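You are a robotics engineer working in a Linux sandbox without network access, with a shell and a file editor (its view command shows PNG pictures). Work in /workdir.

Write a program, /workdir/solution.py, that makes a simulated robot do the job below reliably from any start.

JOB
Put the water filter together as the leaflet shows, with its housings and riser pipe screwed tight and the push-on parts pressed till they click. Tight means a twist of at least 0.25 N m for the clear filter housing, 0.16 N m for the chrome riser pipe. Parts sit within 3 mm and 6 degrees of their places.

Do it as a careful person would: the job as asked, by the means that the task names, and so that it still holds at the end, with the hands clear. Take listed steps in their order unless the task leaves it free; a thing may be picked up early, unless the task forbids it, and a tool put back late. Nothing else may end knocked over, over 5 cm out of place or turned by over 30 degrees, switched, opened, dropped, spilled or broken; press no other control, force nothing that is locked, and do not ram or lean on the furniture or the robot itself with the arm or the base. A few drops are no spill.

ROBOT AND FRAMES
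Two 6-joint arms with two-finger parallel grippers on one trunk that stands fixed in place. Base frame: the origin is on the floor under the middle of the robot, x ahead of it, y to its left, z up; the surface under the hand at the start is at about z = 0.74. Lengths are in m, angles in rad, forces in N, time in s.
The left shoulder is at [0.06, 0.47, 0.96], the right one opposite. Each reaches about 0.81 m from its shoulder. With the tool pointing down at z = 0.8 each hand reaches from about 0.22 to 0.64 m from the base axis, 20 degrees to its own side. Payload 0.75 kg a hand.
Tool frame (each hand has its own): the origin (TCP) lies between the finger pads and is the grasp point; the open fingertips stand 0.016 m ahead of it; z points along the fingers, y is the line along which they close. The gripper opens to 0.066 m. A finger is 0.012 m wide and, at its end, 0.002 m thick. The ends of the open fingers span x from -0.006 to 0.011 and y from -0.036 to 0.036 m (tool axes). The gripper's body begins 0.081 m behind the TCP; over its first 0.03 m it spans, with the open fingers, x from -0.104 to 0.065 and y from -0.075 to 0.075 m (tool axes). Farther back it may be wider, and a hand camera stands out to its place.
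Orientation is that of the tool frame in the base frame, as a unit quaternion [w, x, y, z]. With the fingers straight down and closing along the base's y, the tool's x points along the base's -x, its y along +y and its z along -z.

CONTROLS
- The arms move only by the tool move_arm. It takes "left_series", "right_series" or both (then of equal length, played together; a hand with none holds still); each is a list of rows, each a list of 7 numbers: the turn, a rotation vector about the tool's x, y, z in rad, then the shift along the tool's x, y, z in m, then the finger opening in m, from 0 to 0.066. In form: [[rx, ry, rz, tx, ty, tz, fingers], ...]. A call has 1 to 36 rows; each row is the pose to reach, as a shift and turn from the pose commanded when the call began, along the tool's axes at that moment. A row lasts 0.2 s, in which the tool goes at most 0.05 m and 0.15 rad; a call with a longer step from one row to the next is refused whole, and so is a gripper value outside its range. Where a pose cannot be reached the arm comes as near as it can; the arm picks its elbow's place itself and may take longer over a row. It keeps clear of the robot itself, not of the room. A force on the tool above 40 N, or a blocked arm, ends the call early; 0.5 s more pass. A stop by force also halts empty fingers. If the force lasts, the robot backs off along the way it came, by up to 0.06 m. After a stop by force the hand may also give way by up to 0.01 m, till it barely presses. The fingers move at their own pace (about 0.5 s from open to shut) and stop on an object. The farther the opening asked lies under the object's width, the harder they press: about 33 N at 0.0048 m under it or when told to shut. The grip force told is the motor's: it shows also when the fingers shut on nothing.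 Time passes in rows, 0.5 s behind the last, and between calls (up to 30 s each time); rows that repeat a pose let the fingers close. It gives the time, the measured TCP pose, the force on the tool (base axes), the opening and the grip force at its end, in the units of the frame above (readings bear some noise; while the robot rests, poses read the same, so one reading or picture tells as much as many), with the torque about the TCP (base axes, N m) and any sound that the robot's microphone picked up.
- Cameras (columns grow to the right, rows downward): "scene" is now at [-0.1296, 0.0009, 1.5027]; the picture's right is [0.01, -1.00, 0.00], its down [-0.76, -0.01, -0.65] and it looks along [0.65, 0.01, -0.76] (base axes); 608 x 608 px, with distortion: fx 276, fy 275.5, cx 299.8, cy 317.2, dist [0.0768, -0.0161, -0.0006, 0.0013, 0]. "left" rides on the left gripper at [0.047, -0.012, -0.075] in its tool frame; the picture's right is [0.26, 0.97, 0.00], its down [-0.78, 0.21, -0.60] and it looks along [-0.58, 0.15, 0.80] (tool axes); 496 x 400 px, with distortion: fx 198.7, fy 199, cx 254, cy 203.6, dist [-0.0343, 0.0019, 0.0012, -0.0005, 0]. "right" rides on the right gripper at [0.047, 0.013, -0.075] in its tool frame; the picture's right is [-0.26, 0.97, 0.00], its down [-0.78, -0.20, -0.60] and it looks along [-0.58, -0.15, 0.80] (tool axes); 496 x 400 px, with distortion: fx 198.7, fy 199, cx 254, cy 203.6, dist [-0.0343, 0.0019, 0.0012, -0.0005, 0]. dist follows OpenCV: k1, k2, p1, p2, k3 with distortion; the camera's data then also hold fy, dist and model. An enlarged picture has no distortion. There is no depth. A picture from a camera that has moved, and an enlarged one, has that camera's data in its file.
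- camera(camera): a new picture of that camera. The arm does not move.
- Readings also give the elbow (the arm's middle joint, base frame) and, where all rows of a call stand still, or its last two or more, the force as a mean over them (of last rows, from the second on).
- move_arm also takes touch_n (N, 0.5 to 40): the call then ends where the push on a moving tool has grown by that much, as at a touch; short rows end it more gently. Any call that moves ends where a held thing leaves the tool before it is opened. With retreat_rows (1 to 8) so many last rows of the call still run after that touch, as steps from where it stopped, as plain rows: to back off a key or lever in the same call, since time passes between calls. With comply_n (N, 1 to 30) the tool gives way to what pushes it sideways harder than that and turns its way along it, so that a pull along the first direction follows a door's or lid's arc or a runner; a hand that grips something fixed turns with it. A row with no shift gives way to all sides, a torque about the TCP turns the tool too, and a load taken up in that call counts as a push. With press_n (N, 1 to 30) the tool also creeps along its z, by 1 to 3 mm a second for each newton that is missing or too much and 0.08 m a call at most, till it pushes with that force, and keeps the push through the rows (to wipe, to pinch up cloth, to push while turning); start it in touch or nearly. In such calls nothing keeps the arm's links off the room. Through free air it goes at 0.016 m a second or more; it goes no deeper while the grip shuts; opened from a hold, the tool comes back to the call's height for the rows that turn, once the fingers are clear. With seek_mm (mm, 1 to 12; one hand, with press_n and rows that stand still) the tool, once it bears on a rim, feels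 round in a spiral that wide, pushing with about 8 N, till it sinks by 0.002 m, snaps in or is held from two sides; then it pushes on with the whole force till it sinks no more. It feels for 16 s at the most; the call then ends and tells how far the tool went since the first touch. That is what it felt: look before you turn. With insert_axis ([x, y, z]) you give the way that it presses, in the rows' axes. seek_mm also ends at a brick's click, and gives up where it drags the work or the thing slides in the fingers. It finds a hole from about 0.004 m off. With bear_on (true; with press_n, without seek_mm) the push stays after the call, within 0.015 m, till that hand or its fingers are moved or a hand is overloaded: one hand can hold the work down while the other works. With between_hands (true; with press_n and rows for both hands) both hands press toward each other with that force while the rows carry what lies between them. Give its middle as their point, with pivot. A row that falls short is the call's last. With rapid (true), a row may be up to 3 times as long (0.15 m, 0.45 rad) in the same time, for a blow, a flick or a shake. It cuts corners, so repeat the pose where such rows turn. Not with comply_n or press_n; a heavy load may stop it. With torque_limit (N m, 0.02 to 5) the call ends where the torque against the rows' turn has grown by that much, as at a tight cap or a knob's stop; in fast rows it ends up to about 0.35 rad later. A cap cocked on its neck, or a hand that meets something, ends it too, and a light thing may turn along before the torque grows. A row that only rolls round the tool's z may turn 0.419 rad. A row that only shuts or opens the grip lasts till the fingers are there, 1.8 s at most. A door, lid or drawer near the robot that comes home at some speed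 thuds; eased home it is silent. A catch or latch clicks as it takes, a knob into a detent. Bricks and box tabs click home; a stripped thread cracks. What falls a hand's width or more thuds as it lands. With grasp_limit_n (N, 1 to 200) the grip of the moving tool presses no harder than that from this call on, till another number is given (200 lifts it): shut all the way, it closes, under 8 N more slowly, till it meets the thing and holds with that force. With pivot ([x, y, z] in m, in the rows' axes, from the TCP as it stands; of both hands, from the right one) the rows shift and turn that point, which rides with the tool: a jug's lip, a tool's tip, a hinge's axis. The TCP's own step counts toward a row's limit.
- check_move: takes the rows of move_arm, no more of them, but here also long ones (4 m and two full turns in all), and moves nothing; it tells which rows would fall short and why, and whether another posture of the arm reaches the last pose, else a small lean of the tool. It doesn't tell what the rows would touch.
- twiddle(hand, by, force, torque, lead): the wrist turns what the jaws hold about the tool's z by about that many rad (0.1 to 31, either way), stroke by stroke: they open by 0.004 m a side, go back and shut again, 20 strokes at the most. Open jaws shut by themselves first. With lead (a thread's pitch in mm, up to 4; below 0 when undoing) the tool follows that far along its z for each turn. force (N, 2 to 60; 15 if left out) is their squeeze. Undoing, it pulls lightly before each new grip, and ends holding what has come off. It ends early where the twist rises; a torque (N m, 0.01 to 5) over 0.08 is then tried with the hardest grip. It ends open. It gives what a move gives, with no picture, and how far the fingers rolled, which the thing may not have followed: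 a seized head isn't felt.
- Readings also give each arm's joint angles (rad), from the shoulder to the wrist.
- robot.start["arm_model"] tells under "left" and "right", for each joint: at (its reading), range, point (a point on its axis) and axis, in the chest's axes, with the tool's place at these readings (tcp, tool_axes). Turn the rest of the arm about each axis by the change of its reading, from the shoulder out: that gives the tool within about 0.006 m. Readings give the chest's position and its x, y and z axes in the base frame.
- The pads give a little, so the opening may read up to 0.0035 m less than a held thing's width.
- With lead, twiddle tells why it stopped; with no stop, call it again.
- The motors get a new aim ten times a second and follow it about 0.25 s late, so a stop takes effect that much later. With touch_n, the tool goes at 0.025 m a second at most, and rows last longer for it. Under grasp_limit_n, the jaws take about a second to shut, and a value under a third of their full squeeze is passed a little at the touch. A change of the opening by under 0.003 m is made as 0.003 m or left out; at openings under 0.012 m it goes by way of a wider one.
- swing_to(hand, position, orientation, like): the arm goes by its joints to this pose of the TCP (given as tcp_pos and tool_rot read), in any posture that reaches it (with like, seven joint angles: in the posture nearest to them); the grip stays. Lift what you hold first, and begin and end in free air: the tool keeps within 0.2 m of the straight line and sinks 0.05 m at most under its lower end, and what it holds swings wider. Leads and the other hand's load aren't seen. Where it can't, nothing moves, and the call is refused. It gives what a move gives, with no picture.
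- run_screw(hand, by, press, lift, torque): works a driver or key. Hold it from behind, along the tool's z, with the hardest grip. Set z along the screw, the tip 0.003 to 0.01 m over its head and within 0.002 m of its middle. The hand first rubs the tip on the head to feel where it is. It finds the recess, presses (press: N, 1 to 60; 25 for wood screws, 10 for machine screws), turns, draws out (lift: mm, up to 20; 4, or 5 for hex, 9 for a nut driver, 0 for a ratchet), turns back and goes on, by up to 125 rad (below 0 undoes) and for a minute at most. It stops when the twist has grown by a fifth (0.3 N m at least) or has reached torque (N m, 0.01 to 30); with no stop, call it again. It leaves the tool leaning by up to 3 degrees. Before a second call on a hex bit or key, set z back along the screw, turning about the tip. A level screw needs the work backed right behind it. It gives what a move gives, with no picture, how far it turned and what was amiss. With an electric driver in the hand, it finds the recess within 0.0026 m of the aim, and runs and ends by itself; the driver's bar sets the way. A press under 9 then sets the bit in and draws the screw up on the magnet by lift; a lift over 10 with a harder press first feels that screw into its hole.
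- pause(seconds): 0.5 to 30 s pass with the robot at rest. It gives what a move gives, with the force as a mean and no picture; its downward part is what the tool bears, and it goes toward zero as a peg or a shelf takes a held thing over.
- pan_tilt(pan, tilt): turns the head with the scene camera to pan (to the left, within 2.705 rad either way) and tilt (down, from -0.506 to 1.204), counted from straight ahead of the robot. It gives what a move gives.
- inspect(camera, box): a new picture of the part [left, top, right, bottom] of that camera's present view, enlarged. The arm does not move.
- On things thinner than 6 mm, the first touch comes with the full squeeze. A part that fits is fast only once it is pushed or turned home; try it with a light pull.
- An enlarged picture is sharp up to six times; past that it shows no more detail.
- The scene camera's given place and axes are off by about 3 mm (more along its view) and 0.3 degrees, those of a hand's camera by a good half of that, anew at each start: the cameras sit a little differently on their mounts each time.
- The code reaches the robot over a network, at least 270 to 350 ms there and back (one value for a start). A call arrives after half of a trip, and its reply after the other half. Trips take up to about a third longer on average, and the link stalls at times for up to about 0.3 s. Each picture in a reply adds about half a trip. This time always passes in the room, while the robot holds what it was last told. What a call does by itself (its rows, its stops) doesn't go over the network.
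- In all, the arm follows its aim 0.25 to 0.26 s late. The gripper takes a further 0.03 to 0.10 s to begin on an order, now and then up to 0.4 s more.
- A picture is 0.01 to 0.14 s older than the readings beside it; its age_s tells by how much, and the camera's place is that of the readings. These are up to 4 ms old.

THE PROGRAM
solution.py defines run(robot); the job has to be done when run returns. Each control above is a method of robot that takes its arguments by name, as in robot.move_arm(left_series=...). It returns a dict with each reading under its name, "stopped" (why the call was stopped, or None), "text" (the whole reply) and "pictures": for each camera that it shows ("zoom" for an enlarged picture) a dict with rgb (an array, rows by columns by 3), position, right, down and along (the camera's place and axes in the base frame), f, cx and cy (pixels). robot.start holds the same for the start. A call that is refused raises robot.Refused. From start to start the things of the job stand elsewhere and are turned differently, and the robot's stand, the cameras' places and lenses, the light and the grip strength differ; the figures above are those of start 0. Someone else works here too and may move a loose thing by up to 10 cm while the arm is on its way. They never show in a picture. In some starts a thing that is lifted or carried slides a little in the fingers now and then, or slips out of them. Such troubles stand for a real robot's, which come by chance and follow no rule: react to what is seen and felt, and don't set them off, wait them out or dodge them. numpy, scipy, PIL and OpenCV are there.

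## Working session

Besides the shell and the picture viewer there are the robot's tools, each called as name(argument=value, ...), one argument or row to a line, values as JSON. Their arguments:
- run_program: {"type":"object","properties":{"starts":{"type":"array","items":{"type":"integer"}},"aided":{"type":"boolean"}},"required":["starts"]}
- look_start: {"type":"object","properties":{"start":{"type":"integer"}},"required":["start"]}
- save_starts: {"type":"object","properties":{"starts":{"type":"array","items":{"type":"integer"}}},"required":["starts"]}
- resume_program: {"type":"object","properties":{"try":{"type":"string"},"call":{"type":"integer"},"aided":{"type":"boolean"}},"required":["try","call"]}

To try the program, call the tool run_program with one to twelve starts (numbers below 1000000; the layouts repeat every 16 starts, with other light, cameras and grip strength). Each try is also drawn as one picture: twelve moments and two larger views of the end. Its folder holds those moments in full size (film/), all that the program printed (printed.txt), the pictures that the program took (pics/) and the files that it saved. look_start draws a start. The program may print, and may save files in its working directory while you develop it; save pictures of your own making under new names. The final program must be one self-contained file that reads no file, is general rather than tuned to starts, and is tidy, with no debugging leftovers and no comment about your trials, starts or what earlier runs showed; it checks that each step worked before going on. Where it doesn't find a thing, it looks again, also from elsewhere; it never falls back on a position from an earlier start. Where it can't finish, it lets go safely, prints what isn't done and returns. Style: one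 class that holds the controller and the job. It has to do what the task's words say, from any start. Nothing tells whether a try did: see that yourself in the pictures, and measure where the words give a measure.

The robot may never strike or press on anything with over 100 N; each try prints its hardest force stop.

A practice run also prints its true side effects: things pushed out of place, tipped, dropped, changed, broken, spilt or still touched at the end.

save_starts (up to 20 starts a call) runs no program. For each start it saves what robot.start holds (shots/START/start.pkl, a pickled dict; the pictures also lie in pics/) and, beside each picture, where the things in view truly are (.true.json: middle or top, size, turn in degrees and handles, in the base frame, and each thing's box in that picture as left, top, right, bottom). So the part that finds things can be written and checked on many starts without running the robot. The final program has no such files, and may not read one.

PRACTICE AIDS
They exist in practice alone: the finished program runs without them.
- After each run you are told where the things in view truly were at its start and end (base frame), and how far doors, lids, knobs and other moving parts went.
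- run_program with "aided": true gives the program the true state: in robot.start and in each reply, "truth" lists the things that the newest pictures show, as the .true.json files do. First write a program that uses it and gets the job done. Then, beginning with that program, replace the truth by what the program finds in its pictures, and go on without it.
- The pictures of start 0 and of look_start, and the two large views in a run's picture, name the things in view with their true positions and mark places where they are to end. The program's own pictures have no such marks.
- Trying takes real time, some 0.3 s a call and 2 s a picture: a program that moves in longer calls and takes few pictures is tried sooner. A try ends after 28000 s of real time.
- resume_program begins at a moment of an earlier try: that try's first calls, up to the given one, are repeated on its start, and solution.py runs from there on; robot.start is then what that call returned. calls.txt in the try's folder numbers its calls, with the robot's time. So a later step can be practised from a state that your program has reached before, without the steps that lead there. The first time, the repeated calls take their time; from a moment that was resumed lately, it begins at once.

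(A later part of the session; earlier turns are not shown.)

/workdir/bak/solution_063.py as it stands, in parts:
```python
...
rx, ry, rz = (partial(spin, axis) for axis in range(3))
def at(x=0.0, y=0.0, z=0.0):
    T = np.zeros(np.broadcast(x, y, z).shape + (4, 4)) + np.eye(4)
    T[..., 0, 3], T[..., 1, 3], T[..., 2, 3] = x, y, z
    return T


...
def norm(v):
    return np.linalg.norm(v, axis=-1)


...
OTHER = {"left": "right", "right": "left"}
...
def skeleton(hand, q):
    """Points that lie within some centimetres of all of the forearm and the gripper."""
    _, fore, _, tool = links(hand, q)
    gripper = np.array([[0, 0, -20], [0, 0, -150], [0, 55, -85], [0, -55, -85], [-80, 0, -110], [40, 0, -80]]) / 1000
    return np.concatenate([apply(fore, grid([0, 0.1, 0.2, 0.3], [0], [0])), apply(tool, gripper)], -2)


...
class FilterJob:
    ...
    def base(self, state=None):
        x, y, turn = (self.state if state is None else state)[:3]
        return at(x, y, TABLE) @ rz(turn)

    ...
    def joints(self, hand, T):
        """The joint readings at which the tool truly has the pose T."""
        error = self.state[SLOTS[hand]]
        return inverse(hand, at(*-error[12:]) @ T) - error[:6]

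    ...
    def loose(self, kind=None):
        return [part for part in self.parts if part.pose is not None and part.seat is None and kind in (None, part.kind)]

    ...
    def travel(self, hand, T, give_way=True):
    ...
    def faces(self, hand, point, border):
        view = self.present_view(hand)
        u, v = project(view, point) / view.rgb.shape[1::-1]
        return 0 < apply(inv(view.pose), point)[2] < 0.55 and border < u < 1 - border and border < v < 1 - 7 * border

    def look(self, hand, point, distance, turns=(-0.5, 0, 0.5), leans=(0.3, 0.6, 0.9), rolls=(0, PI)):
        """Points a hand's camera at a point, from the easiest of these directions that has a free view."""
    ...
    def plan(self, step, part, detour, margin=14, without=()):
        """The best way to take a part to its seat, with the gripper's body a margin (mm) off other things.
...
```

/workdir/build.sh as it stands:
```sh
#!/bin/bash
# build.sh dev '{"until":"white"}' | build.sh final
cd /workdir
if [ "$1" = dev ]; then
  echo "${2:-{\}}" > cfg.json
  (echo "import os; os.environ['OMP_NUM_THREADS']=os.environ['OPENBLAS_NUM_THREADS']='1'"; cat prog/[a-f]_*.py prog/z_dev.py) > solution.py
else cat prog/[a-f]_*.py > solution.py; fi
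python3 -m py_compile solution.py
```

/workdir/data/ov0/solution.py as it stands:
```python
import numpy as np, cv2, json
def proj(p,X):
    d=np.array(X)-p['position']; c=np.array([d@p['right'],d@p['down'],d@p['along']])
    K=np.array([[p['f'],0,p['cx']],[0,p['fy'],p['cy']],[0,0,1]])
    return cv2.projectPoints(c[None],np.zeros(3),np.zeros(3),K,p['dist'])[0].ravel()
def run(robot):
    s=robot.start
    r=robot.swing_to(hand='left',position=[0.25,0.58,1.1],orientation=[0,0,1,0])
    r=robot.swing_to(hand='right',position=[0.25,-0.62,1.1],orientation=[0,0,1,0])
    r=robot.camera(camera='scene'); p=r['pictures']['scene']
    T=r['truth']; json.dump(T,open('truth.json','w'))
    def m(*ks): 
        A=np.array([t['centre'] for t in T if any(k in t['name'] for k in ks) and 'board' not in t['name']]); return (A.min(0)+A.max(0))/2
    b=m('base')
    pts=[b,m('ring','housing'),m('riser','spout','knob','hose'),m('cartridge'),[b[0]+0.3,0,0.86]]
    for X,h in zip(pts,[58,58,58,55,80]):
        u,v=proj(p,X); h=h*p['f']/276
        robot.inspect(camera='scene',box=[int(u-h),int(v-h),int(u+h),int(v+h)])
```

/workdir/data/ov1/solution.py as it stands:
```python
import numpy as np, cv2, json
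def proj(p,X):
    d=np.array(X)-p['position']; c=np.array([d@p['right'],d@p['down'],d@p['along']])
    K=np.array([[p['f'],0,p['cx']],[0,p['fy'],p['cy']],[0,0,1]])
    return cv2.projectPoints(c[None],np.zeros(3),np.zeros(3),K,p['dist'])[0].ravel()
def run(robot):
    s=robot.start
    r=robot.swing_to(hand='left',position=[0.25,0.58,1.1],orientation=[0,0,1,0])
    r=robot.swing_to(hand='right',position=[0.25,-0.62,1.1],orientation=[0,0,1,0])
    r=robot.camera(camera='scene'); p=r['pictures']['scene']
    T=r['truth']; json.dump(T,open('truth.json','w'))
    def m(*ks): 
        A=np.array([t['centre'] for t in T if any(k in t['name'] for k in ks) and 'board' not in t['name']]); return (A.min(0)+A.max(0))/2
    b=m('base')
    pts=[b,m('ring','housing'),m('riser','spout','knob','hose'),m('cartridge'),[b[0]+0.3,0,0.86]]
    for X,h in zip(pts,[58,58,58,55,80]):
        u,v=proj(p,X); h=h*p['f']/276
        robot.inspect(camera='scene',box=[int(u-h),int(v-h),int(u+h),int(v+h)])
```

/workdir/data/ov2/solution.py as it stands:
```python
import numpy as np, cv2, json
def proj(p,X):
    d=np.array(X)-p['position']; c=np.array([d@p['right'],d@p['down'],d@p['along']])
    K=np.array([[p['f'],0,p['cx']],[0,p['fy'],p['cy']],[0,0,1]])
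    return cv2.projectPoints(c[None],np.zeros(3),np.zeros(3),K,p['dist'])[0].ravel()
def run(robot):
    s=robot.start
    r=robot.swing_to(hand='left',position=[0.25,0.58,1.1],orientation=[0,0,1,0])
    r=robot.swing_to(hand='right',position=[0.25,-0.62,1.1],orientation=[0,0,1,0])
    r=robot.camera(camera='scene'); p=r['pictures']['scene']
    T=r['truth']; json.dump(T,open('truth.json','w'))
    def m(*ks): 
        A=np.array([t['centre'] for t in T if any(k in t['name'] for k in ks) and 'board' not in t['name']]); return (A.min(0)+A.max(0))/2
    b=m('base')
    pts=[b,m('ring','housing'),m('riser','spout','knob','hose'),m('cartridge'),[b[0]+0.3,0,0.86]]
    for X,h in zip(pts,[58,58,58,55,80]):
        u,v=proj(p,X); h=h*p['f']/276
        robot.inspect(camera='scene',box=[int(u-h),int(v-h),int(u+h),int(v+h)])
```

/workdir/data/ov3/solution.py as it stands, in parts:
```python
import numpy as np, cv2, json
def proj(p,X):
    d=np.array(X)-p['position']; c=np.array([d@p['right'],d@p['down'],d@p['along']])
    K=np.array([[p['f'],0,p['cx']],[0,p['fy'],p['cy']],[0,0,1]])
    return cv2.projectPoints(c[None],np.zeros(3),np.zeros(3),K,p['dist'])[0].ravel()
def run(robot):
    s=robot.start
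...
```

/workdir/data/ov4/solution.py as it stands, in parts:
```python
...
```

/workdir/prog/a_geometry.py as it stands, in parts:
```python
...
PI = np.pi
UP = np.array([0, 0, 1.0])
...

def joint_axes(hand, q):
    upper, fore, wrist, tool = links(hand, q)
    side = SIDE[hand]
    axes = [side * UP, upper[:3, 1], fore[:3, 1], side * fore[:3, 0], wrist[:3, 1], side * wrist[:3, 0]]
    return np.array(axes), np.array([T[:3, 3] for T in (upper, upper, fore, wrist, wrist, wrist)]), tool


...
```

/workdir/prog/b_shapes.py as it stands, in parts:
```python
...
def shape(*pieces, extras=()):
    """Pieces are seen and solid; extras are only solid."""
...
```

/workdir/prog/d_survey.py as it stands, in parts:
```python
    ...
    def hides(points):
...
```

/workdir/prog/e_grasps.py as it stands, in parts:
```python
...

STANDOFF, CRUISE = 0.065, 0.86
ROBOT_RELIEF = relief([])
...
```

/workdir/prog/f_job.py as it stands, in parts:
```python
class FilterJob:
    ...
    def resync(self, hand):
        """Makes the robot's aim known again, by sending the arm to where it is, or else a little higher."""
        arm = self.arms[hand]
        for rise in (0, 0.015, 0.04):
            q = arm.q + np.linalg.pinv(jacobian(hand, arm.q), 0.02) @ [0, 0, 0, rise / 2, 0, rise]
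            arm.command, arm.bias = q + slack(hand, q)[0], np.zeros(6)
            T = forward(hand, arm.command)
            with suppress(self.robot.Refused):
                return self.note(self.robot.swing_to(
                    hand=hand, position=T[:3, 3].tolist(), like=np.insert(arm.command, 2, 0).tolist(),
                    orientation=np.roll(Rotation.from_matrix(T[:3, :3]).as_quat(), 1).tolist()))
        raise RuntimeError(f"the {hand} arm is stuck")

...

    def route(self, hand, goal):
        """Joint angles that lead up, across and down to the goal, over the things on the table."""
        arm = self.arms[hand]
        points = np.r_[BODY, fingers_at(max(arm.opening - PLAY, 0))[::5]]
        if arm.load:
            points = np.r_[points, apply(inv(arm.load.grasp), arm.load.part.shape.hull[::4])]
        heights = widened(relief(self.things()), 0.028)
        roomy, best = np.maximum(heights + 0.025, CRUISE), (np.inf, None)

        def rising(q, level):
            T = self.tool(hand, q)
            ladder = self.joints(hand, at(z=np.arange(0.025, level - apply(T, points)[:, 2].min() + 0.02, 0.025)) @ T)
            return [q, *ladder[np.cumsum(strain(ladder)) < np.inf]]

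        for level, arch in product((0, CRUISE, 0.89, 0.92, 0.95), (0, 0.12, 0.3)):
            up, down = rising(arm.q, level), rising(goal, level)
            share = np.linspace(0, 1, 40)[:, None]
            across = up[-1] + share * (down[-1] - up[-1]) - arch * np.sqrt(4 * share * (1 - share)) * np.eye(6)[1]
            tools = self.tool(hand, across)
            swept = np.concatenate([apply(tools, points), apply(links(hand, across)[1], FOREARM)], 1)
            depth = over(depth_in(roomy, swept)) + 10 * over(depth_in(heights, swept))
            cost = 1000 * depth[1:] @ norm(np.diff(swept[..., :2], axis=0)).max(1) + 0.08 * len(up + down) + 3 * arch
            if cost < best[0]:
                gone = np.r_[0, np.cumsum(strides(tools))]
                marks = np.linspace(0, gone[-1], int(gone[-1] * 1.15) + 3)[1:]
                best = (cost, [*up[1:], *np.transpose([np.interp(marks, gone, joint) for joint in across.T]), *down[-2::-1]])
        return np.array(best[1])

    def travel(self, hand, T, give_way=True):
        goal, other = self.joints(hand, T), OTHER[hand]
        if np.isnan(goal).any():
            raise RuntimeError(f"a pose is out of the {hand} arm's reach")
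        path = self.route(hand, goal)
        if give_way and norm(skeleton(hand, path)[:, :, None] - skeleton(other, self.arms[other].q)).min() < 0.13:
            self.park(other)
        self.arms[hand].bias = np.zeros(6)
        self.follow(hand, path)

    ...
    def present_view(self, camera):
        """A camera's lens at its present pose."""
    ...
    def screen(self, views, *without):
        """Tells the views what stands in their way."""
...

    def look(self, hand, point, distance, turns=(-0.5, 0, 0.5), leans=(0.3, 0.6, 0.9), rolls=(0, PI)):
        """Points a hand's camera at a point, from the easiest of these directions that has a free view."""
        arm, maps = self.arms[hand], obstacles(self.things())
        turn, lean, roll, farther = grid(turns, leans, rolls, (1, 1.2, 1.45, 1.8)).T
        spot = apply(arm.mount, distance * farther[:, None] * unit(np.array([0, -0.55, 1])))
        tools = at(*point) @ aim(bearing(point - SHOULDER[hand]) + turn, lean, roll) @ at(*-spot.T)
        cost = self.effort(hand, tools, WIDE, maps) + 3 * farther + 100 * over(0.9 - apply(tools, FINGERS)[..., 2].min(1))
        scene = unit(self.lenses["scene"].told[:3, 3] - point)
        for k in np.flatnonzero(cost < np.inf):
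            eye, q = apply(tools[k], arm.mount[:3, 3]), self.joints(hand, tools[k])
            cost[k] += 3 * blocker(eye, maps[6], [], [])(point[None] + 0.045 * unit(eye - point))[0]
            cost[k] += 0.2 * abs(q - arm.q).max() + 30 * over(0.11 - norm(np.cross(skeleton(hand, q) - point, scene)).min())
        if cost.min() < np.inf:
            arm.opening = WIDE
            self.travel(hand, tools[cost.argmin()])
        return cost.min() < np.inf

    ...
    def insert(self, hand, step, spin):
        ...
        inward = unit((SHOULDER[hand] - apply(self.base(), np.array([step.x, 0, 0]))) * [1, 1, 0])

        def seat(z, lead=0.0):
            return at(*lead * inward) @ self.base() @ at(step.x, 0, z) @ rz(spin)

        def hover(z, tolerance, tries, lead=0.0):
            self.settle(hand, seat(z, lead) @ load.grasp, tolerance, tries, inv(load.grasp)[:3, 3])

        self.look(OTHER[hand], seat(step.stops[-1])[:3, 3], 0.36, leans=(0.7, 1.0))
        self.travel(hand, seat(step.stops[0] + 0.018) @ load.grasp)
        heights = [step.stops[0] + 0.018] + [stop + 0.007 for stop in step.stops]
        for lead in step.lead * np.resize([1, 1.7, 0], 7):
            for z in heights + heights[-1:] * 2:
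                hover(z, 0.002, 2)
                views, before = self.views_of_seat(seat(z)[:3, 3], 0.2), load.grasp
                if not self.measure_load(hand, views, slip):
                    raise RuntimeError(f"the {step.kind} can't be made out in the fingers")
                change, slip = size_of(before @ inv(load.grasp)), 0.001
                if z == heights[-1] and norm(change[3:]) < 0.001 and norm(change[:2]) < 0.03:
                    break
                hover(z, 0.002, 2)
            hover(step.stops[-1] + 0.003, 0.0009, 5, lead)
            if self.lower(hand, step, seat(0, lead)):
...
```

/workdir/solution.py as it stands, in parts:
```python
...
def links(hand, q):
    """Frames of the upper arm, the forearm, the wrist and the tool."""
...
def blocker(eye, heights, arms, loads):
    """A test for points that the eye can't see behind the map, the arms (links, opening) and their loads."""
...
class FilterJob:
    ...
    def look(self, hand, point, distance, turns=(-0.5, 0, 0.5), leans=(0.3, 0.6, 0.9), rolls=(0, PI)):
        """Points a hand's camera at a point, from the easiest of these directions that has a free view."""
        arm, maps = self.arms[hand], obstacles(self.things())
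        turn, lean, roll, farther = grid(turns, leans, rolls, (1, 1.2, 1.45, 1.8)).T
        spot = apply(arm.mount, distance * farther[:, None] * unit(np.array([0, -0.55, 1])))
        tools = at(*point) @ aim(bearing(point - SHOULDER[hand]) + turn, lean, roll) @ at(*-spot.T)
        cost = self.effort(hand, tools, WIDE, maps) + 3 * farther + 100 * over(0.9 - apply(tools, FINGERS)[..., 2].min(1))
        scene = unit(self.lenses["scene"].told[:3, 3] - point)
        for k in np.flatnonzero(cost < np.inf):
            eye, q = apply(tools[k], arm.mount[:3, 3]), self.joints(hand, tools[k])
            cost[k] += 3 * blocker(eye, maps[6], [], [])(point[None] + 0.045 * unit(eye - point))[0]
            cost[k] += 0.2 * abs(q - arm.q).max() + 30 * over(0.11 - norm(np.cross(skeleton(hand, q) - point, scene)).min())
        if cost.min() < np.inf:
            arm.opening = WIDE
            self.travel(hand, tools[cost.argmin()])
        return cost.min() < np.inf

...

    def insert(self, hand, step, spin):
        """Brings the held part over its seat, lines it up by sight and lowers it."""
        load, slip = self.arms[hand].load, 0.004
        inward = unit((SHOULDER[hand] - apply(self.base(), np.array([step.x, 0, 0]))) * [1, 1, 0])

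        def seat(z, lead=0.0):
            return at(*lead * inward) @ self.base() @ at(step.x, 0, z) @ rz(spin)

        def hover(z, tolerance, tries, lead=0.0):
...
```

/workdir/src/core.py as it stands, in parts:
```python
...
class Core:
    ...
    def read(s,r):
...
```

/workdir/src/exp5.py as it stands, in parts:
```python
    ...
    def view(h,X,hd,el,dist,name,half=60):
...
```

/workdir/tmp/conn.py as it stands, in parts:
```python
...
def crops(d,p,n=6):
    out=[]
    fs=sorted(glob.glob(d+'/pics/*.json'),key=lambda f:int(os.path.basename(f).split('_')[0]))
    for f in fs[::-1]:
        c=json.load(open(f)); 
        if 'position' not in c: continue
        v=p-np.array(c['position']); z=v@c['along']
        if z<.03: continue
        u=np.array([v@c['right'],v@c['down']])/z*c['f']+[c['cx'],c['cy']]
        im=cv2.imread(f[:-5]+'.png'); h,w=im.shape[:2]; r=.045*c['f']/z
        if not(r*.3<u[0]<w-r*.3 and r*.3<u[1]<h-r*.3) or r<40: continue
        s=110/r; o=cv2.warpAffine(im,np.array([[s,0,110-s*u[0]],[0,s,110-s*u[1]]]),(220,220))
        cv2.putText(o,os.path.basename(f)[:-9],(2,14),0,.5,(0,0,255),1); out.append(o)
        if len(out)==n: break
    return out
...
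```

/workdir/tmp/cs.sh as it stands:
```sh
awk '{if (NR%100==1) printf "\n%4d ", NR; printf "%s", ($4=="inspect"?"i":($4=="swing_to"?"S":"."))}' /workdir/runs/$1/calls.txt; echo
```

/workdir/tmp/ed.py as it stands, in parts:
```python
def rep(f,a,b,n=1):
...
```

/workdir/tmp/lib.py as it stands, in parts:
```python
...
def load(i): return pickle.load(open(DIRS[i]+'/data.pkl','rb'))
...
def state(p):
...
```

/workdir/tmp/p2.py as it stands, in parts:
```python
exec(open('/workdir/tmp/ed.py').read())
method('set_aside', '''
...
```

View /workdir/tmp/m1.png

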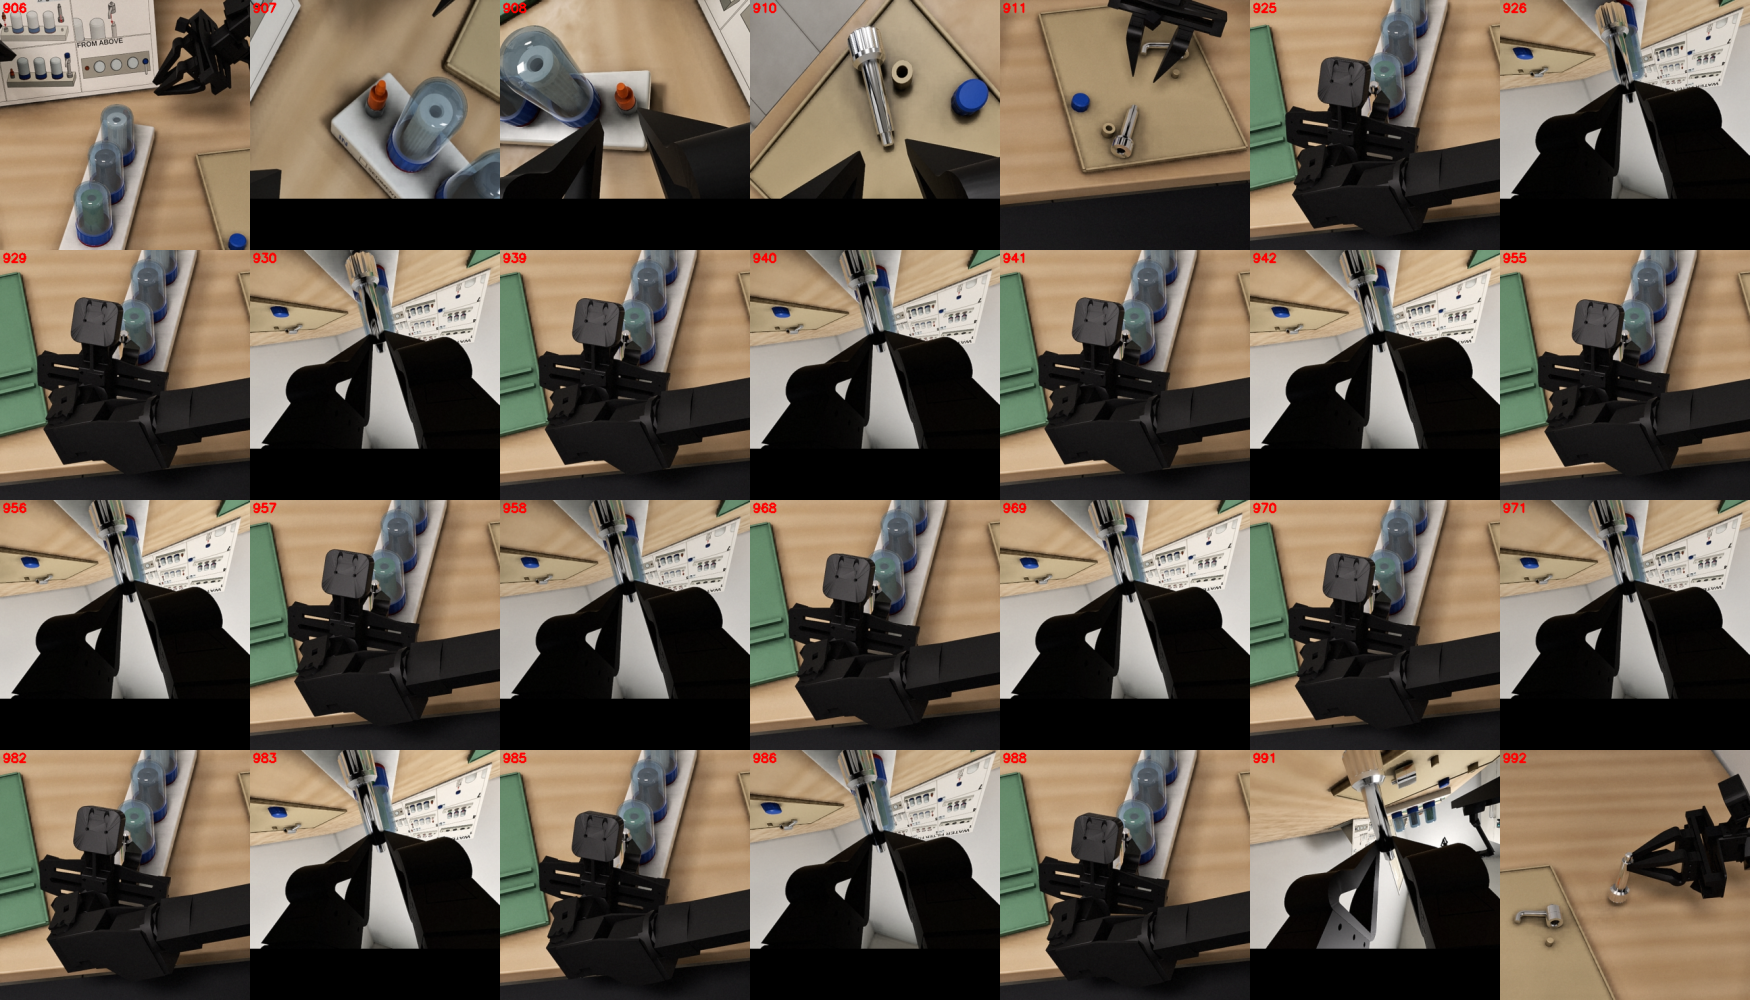

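View /workdir/tmp/m2.png

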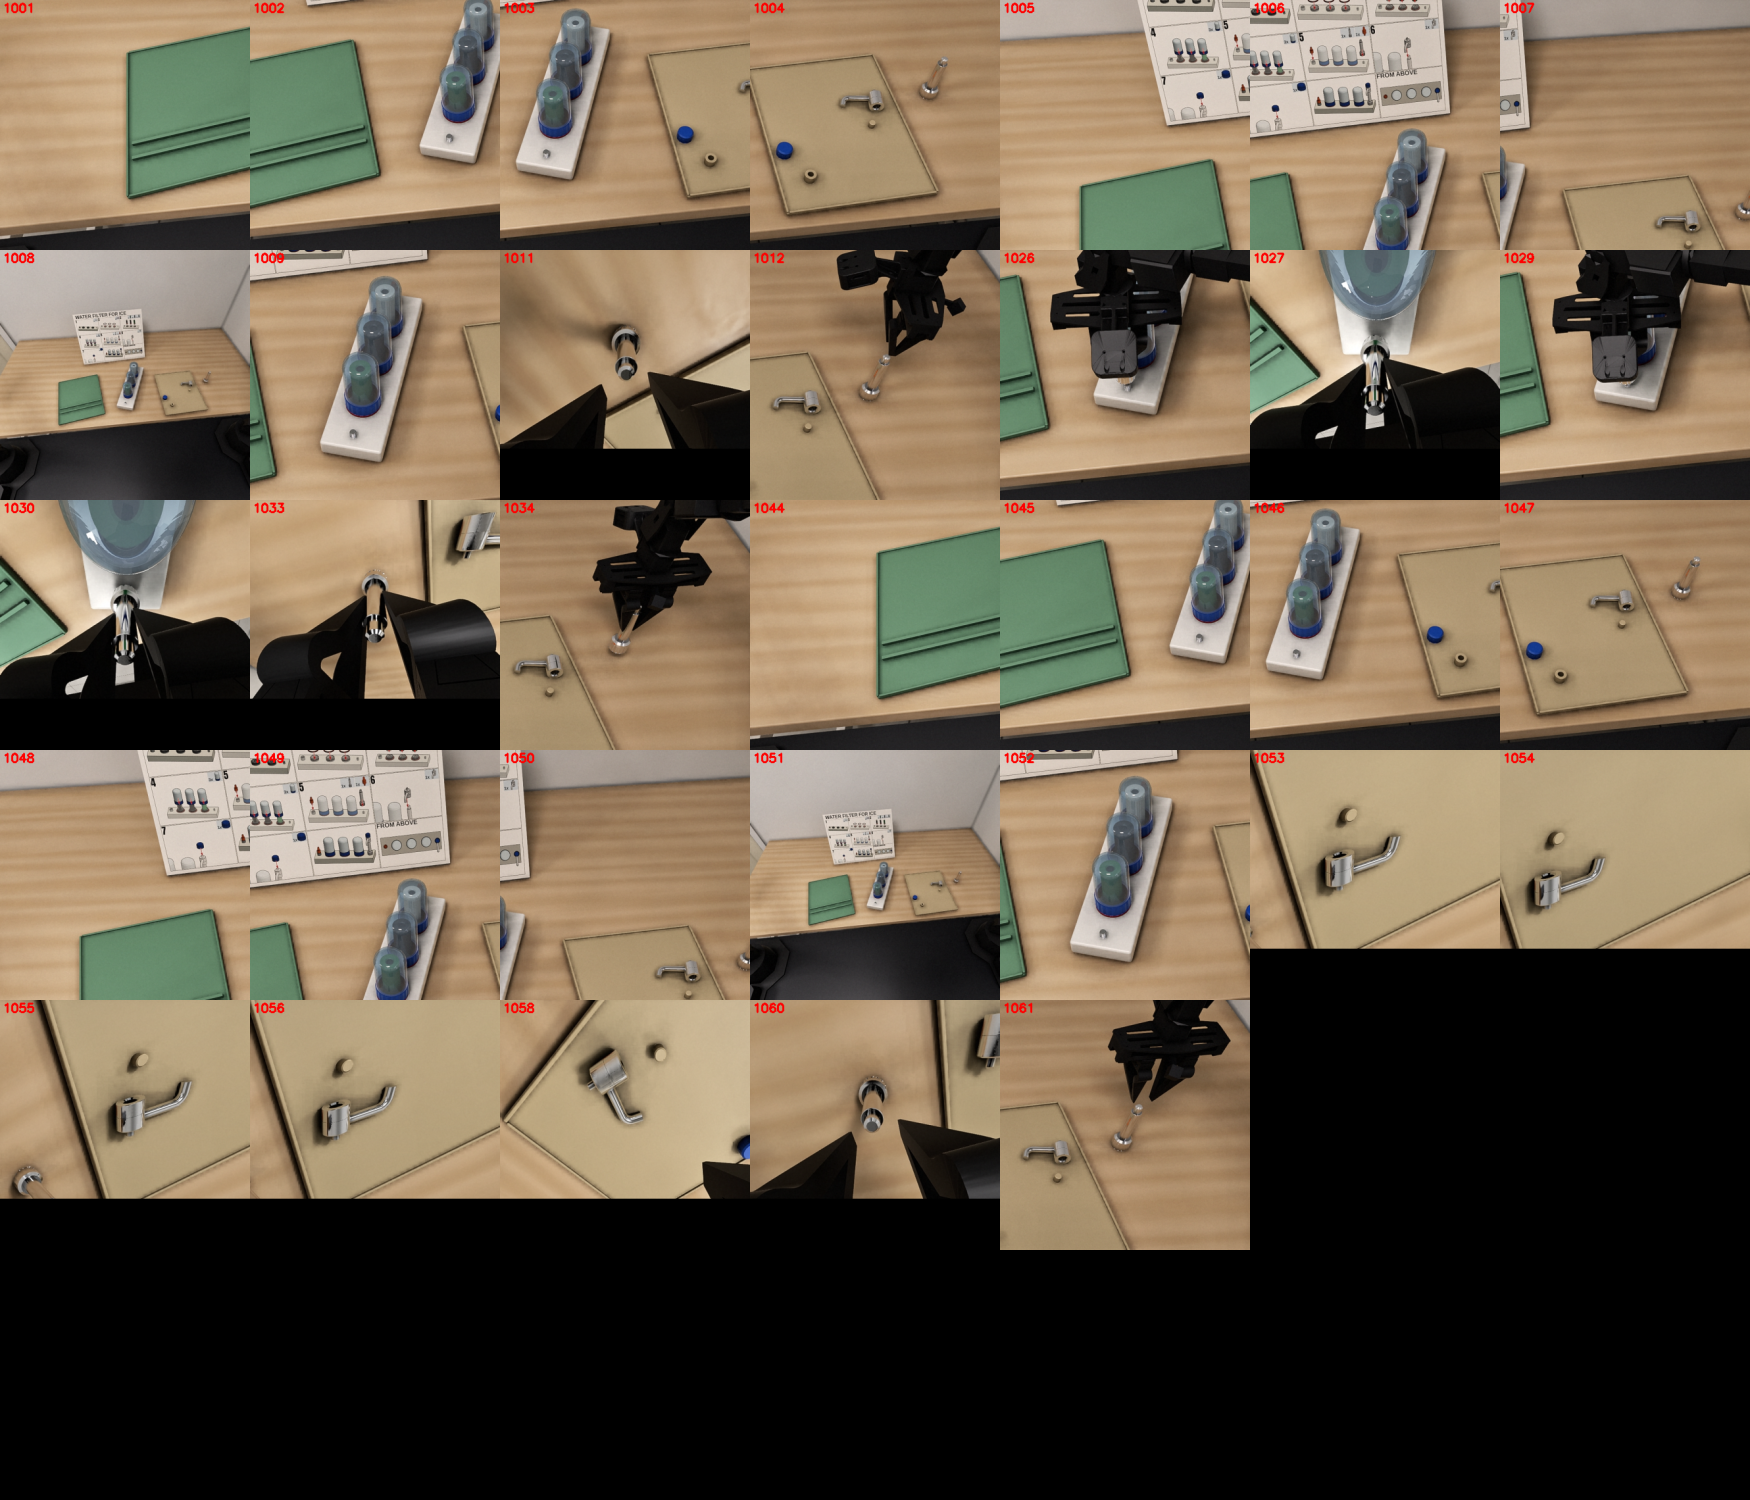

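View /workdir/tmp/m3.png

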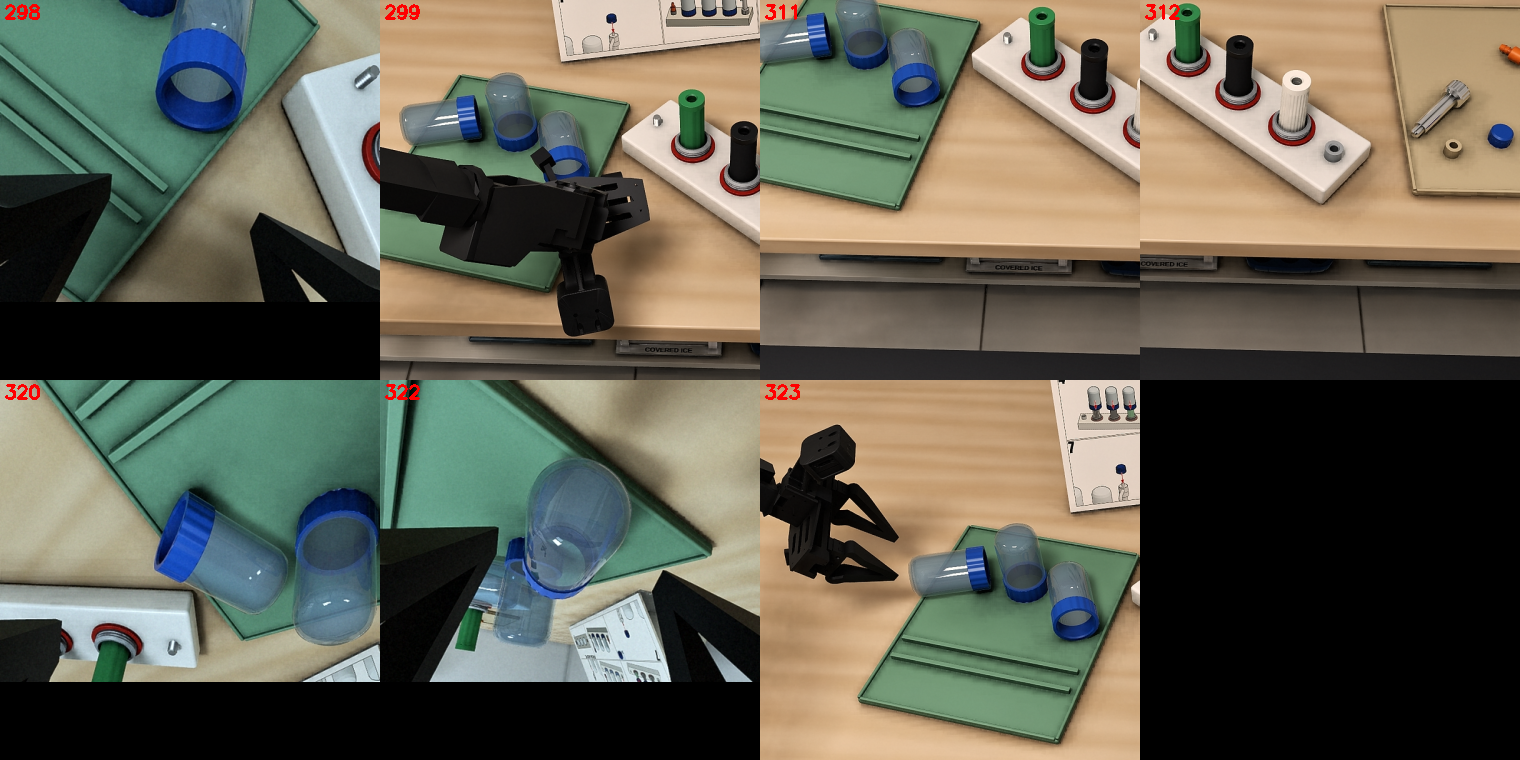

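```bash
cd /workdir && bash tmp/cs.sh 063_start112 | sed -n 7,11p; python - <<'EOF'
import json,glob,cv2,numpy as np,os
def crops(d,p,n,hand,rad):
    out=[]
    fs=sorted(glob.glob(d+'/pics/*.json'),key=lambda f:int(os.path.basename(f).split('_')[0]))
    for f in fs[::-1]:
        c=json.load(open(f))
        if 'position' not in c or (hand and c['position'][2]>1.4): continue
        v=p-np.array(c['position']); z=v@c['along']
        if z<.03: continue
        u=np.array([v@c['right'],v@c['down']])/z*c['f']+[c['cx'],c['cy']]
        im=cv2.imread(f[:-5]+'.png'); h,w=im.shape[:2]; r=rad*c['f']/z
        if not(r<u[0]<w-r and r<u[1]<h-r) or r<40: continue
        s=120/r; o=cv2.warpAffine(im,np.array([[s,0,120-s*u[0]],[0,s,120-s*u[1]]]),(240,240))
        hsv=cv2.cvtColor(o,cv2.COLOR_BGR2HSV)
        if (((hsv[...,0]<13)|(hsv[...,0]>170))&(hsv[...,1]>170)&(hsv[...,2]>60)).sum()<150: continue
        cv2.putText(o,os.path.basename(f)[:-9],(2,14),0,.5,(0,0,255),1); out.append(o)
        if len(out)==n: break
    return np.hstack(out+[np.zeros((240,240,3),np.uint8)]*(n-len(out)))
y=np.radians(-167)
a=crops('runs/063_start112',np.array([.435-.136*np.cos(y),.076-.136*np.sin(y),.79]),4,True,.04)
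b=crops('runs/063_start114',np.array([.555,-.091,.775]),4,False,.04)
cv2.imwrite('tmp/v.png',np.vstack([a,b]))
EOF
```

```text
 501 .i....................i......ii..............................ii.ii...........iii.iii..iii...........
 601 iii..ii..................i....................i....................i...........ii...................
 701 ...........i.....ii.ii........ii..........ii.........ii........ii.............ii..ii.............ii.
 801 ii.........iii.iii..........iii..ii.................i....................i....................i.....
 901 ...............i.................ii....................i.......................i............ii.ii...
```

View /workdir/tmp/v.png

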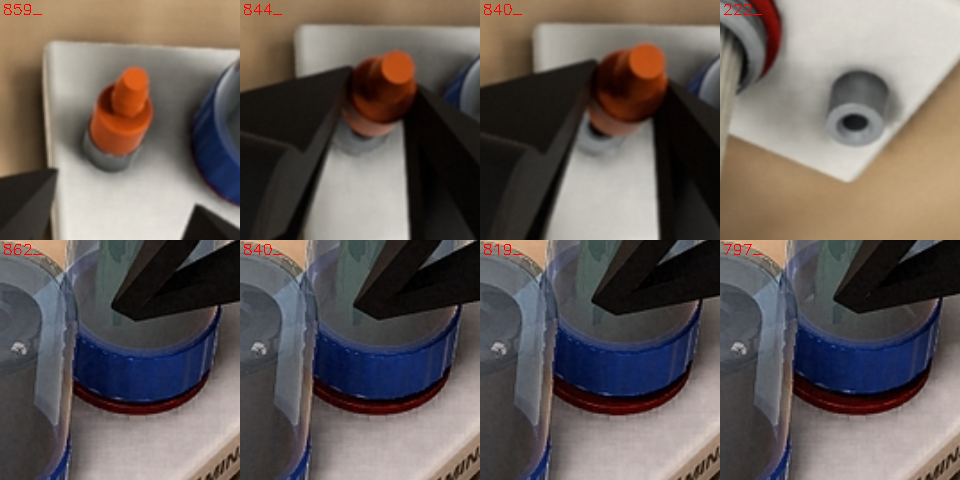

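```bash
cd /workdir && cat > tmp/lk.py <<'EOF'
exec(open('/workdir/tmp/lib.py').read())
import collections
C=collections.Counter()
for rd in sorted(glob.glob('/workdir/runs/05[13]_start*')):
    run=os.path.basename(rd); L=[l.split() for l in open(rd+'/log.txt') if '=== ADVANCE' in l]; out=[]
    for kd in ['connector','riser','spout','knob']:
        N=[int(l[0]) for l in L if l[4]==kd]
        if not N: continue
        J=state(run+'/st/%04d.pkl'%N[-1])
        steps=[s for s in sum(J.steps,[]) if s.kind==kd and not s.done][:1]
        if not steps or steps[0].part or not J.loose(kd): continue
        p=J.plan(steps[0],J.loose(kd)[0],False)
        if p.cost==np.inf: continue
        step=p.step; hand=p.hand; o=OTHER[hand]
        def follow(h,path,learn=0): J.arms[h].q=path[-1]
        J.follow=follow
        J.arms[hand].q=J.joints(hand,at(z=.04)@p.start@p.grasp); p.part.pose=None
        J.arms[hand].load=SimpleNamespace(part=p.part,grasp=p.grasp,width=p.width)
        seat=lambda z: J.base()@at(step.x,0,z)@rz(p.spin)
        pt=seat(step.stops[-1])[:3,3]
        if hasattr(J,'approach_seat'): J.approach_seat(hand,pt,seat(step.stops[0]+.018)@p.grasp); r='ok' if J.faces(o,pt,0) else 'NONE'
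        else:
            ok=J.look(o,pt,.36,leans=(.7,1.0)); q=J.arms[o].q.copy()
            J.travel(hand,seat(step.stops[0]+.018)@p.grasp)
            r='nolook' if not ok else 'parked' if norm(q-J.arms[o].q)>0 else 'ok'
            if r!='ok' and J.faces(o,pt,0): r+='(faces)'
        d=norm(skeleton(hand,J.arms[hand].q)[:,None]-skeleton(o,J.arms[o].q)).min()
        C[r]+=1; out.append('%s:%s %.0f'%(kd[:4],r,d*1000))
    print(run,*out,flush=True)
print(C)
EOF
python tmp/lk.py
```

```text
051_start51 conn:parked 672 rise:ok 244 spou:ok 199 knob:ok 202
051_start56 conn:ok 268 rise:ok 193 spou:ok 227 knob:ok 182
051_start58 conn:ok 256 rise:ok 204 spou:ok 282 knob:ok 202
051_start59 conn:ok 284 rise:ok 178 spou:ok 281 knob:ok 181
051_start60 conn:ok 243 rise:parked 497 spou:ok 209 knob:ok 169
051_start61 conn:ok 251 rise:ok 208 spou:ok 197 knob:ok 195
051_start62 conn:ok 250 rise:ok 178 spou:ok 217 knob:ok 184
051_start63 conn:ok 247 rise:ok 374 spou:ok 211 knob:ok 222
051_start66 conn:ok 198 rise:ok 295 spou:ok 238 knob:ok 229
051_start67
053_start61 conn:ok 268 rise:ok 209 spou:ok 198 knob:ok 195
053_start64 conn:ok 251 rise:ok 265 spou:ok 237 knob:ok 179
053_start67
053_start68 conn:ok 240 rise:parked 561 spou:ok 266 knob:ok 187
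053_start70 conn:ok 359 rise:ok 269 spou:ok 299 knob:ok 191
053_start72 conn:ok 307 rise:ok 183 spou:ok 220 knob:ok 180
053_start74 conn:ok 259 rise:ok 267 spou:ok 281 knob:ok 194
053_start75 conn:ok 283 rise:parked 536 spou:ok 268 knob:ok 180
053_start79 conn:ok 248 rise:ok 372 spou:ok 211 knob:ok 222
053_start82 conn:ok 197 rise:ok 290 spou:ok 236 knob:ok 208
Counter({'ok': 68, 'parked': 4})
```

```bash
cd /workdir && cat > tmp/p3.py <<'EOF'
exec(open('/workdir/tmp/ed.py').read())
rep('e', "STANDOFF, CRUISE = 0.065, 0.86", "STANDOFF, CRUISE, ARMS_APART = 0.065, 0.86, 0.13")
rep('f', '''    def route(self, hand, goal):
        """Joint angles that lead up, across and down to the goal, over the things on the table."""
        arm = self.arms[hand]
''', '''    def route(self, hand, target):
        """Joint angles that lead up, across and down to a tool pose, over the things on the table."""
        arm, goal = self.arms[hand], self.joints(hand, target)
        if np.isnan(goal).any():
            raise RuntimeError(f"a pose is out of the {hand} arm's reach")
''')
rep('f', '''        goal, other = self.joints(hand, T), OTHER[hand]
        if np.isnan(goal).any():
            raise RuntimeError(f"a pose is out of the {hand} arm's reach")
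        path = self.route(hand, goal)
        if give_way and norm(skeleton(hand, path)[:, :, None] - skeleton(other, self.arms[other].q)).min() < 0.13:
''', '''        path, other = self.route(hand, T), OTHER[hand]
        if give_way and arms_gap(hand, path, self.arms[other].q) < ARMS_APART:
''')
rep('a', '''def joint_axes(hand, q):''', '''def arms_gap(hand, path, other_q):
    """How near an arm comes, along a path of joint angles, to the other arm."""
    return norm(skeleton(hand, path)[:, :, None] - skeleton(OTHER[hand], other_q)).min()


def joint_axes(hand, q):''')
rep('f', '''leans=(0.3, 0.6, 0.9), rolls=(0, PI)):
        """Points a hand's camera at a point, from the easiest of these directions that has a free view."""
''', '''leans=(0.3, 0.6, 0.9), rolls=(0, PI), beside=None):
        """Points a hand's camera at a point, from the easiest of these directions that has a free view.

        beside is a path that the other arm is about to take, and that is to be kept free.
        """
''')
rep('f', '''scene)).min())
        if cost.min() < np.inf:''', '''scene)).min())
            if beside is not None and arms_gap(OTHER[hand], beside, q) < ARMS_APART + 0.01:
                cost[k] = np.inf
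        if cost.min() < np.inf:''')
rep('f', '''        self.look(OTHER[hand], seat(step.stops[-1])[:3, 3], 0.36, leans=(0.7, 1.0))
        self.travel(hand, seat(step.stops[0] + 0.018) @ load.grasp)
        heights = [step.stops[0] + 0.018] + [stop + 0.007 for stop in step.stops]
''', '''        heights = [step.stops[0] + 0.018] + [stop + 0.007 for stop in step.stops]
        above = seat(heights[0]) @ load.grasp
        self.look(OTHER[hand], seat(step.stops[-1])[:3, 3], 0.36, leans=(0.7, 1.0), beside=self.route(hand, above))
        self.travel(hand, above)
''')
EOF
python tmp/p3.py && grep -n "route(" prog/*.py && sed -i 's/ok=J.look(o,pt,.36,leans=(.7,1.0))/ok=J.look(o,pt,.36,leans=(.7,1.0),beside=J.route(hand,seat(step.stops[0]+.018)@p.grasp))/' tmp/lk.py && python - <<'EOF'
s=open('/workdir/tmp/lk.py').read()
s=s.replace("C[r]+=1;","v=J.screen([J.present_view(o)],p.part)[0]; r+='(hidden)'*bool(v.hides(pt[None]+.012*UP)[0]); C[r]+=1;")
open('/workdir/tmp/lk.py','w').write(s)
EOF
time python tmp/lk.py
```

```text
prog/f_job.py:171:    def route(self, hand, target):
prog/f_job.py:202:        path, other = self.route(hand, T), OTHER[hand]
prog/f_job.py:613:        self.look(OTHER[hand], seat(step.stops[-1])[:3, 3], 0.36, leans=(0.7, 1.0), beside=self.route(hand, above))
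051_start51 conn:ok(hidden) 208 rise:ok(hidden) 305 spou:ok 259 knob:ok 260
051_start56 conn:ok 268 rise:ok 206 spou:ok(hidden) 227 knob:ok(hidden) 182
051_start58 conn:ok 256 rise:ok 268 spou:ok 378 knob:ok 377
051_start59 conn:ok 430 rise:ok(hidden) 191 spou:ok 281 knob:ok(hidden) 181
051_start60 conn:ok 243 rise:ok 173 spou:ok(hidden) 209 knob:ok(hidden) 169
051_start61 conn:ok 251 rise:ok 208 spou:ok(hidden) 197 knob:ok 195
051_start62 conn:ok 250 rise:ok 178 spou:ok(hidden) 217 knob:ok 184
051_start63 conn:ok 247 rise:ok 374 spou:ok 281 knob:ok 371
051_start66 conn:ok(hidden) 198 rise:ok 295 spou:ok 238 knob:ok 229
051_start67
053_start61 conn:ok 268 rise:ok 209 spou:ok(hidden) 198 knob:ok 195
053_start64 conn:ok 408 rise:ok 265 spou:ok 237 knob:ok(hidden) 179
053_start67
053_start68 conn:ok 240 rise:ok(hidden) 153 spou:ok 266 knob:ok 187
053_start70 conn:ok(hidden) 251 rise:ok 269 spou:ok 299 knob:ok 191
053_start72 conn:ok 307 rise:ok 204 spou:ok(hidden) 220 knob:ok(hidden) 180
053_start74 conn:ok 259 rise:ok 327 spou:ok 377 knob:ok 372
053_start75 conn:ok 430 rise:ok(hidden) 177 spou:ok 268 knob:ok(hidden) 180
053_start79 conn:ok 248 rise:ok 372 spou:ok 281 knob:ok 371
053_start82 conn:ok(hidden) 197 rise:ok 290 spou:ok 236 knob:ok 208
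Counter({'ok': 52, 'ok(hidden)': 20})
real	1m16.022s
user	1m2.902s
sys	0m2.085s
```

```bash
cd /workdir && cat > tmp/p4.py <<'EOF'
exec(open('/workdir/tmp/ed.py').read())
rep('f', '''        above = seat(heights[0]) @ load.grasp
        self.look(OTHER[hand], seat(step.stops[-1])[:3, 3], 0.36, leans=(0.7, 1.0), beside=self.route(hand, above))
        self.travel(hand, above)
''', '''        self.approach_seat(hand, seat(step.stops[-1])[:3, 3], seat(heights[0]) @ load.grasp)
''')
rep('f', '''    def insert(self, hand, step, spin):''', '''    def approach_seat(self, hand, point, T):
        """Takes a hand to a pose over a point, which the other hand's camera watches from out of its way."""
        watch = partial(self.look, OTHER[hand], point, 0.36, leans=(0.7, 1.0))
        watch()
        path = self.route(hand, T)
        if arms_gap(hand, path, self.arms[OTHER[hand]].q) < ARMS_APART:
            watch(turns=(-1, -0.5, 0, 0.5, 1), beside=path)
        self.travel(hand, T)

    def insert(self, hand, step, spin):''')
rep('f', '''        for k in np.flatnonzero(cost < np.inf):
            eye, q =''', '''        arms = [] if beside is None else [(links(OTHER[hand], beside[-1]), self.reading[OTHER[hand] + "_opening"])]
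        for k in np.flatnonzero(cost < np.inf):
            eye, q =''')
rep('f', "blocker(eye, maps[6], [], [])", "blocker(eye, maps[6], arms, [])")
rep('f', "            if beside is not None and arms_gap(", "            if arms and arms_gap(")
EOF
python tmp/p4.py && sed -i 's/        seat=lambda z/        J.reading[hand+"_opening"]=p.width\n        seat=lambda z/' tmp/lk.py && python tmp/lk.py | grep "start51\|start60\|start68\|start75\|start58\|Counter"; ./build.sh final; awk 'length>130' solution.py; diff bak/solution_063.py solution.py | grep -c '^[<>]'
```

```text
051_start51 conn:ok 208 rise:ok 244 spou:ok 199 knob:ok(hidden) 202
051_start58 conn:ok 256 rise:ok 204 spou:ok 282 knob:ok(hidden) 202
051_start60 conn:ok 243 rise:ok 211 spou:ok(hidden) 209 knob:ok(hidden) 169
053_start68 conn:ok 240 rise:ok 153 spou:ok 266 knob:ok 187
053_start75 conn:ok 283 rise:ok 177 spou:ok 268 knob:ok(hidden) 180
Counter({'ok': 56, 'ok(hidden)': 16})
46
```

```bash
cd /workdir && cp solution.py bak/solution_064.py && cp -r prog bak/prog_064; head -3 solution.py
```

```text
"""Assembles the water filter: rings, cartridges, housings, connector, riser, spout and knob.

Poses are 4 x 4 matrices in the robot's base frame. A part's own frame has its origin at the foot
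```

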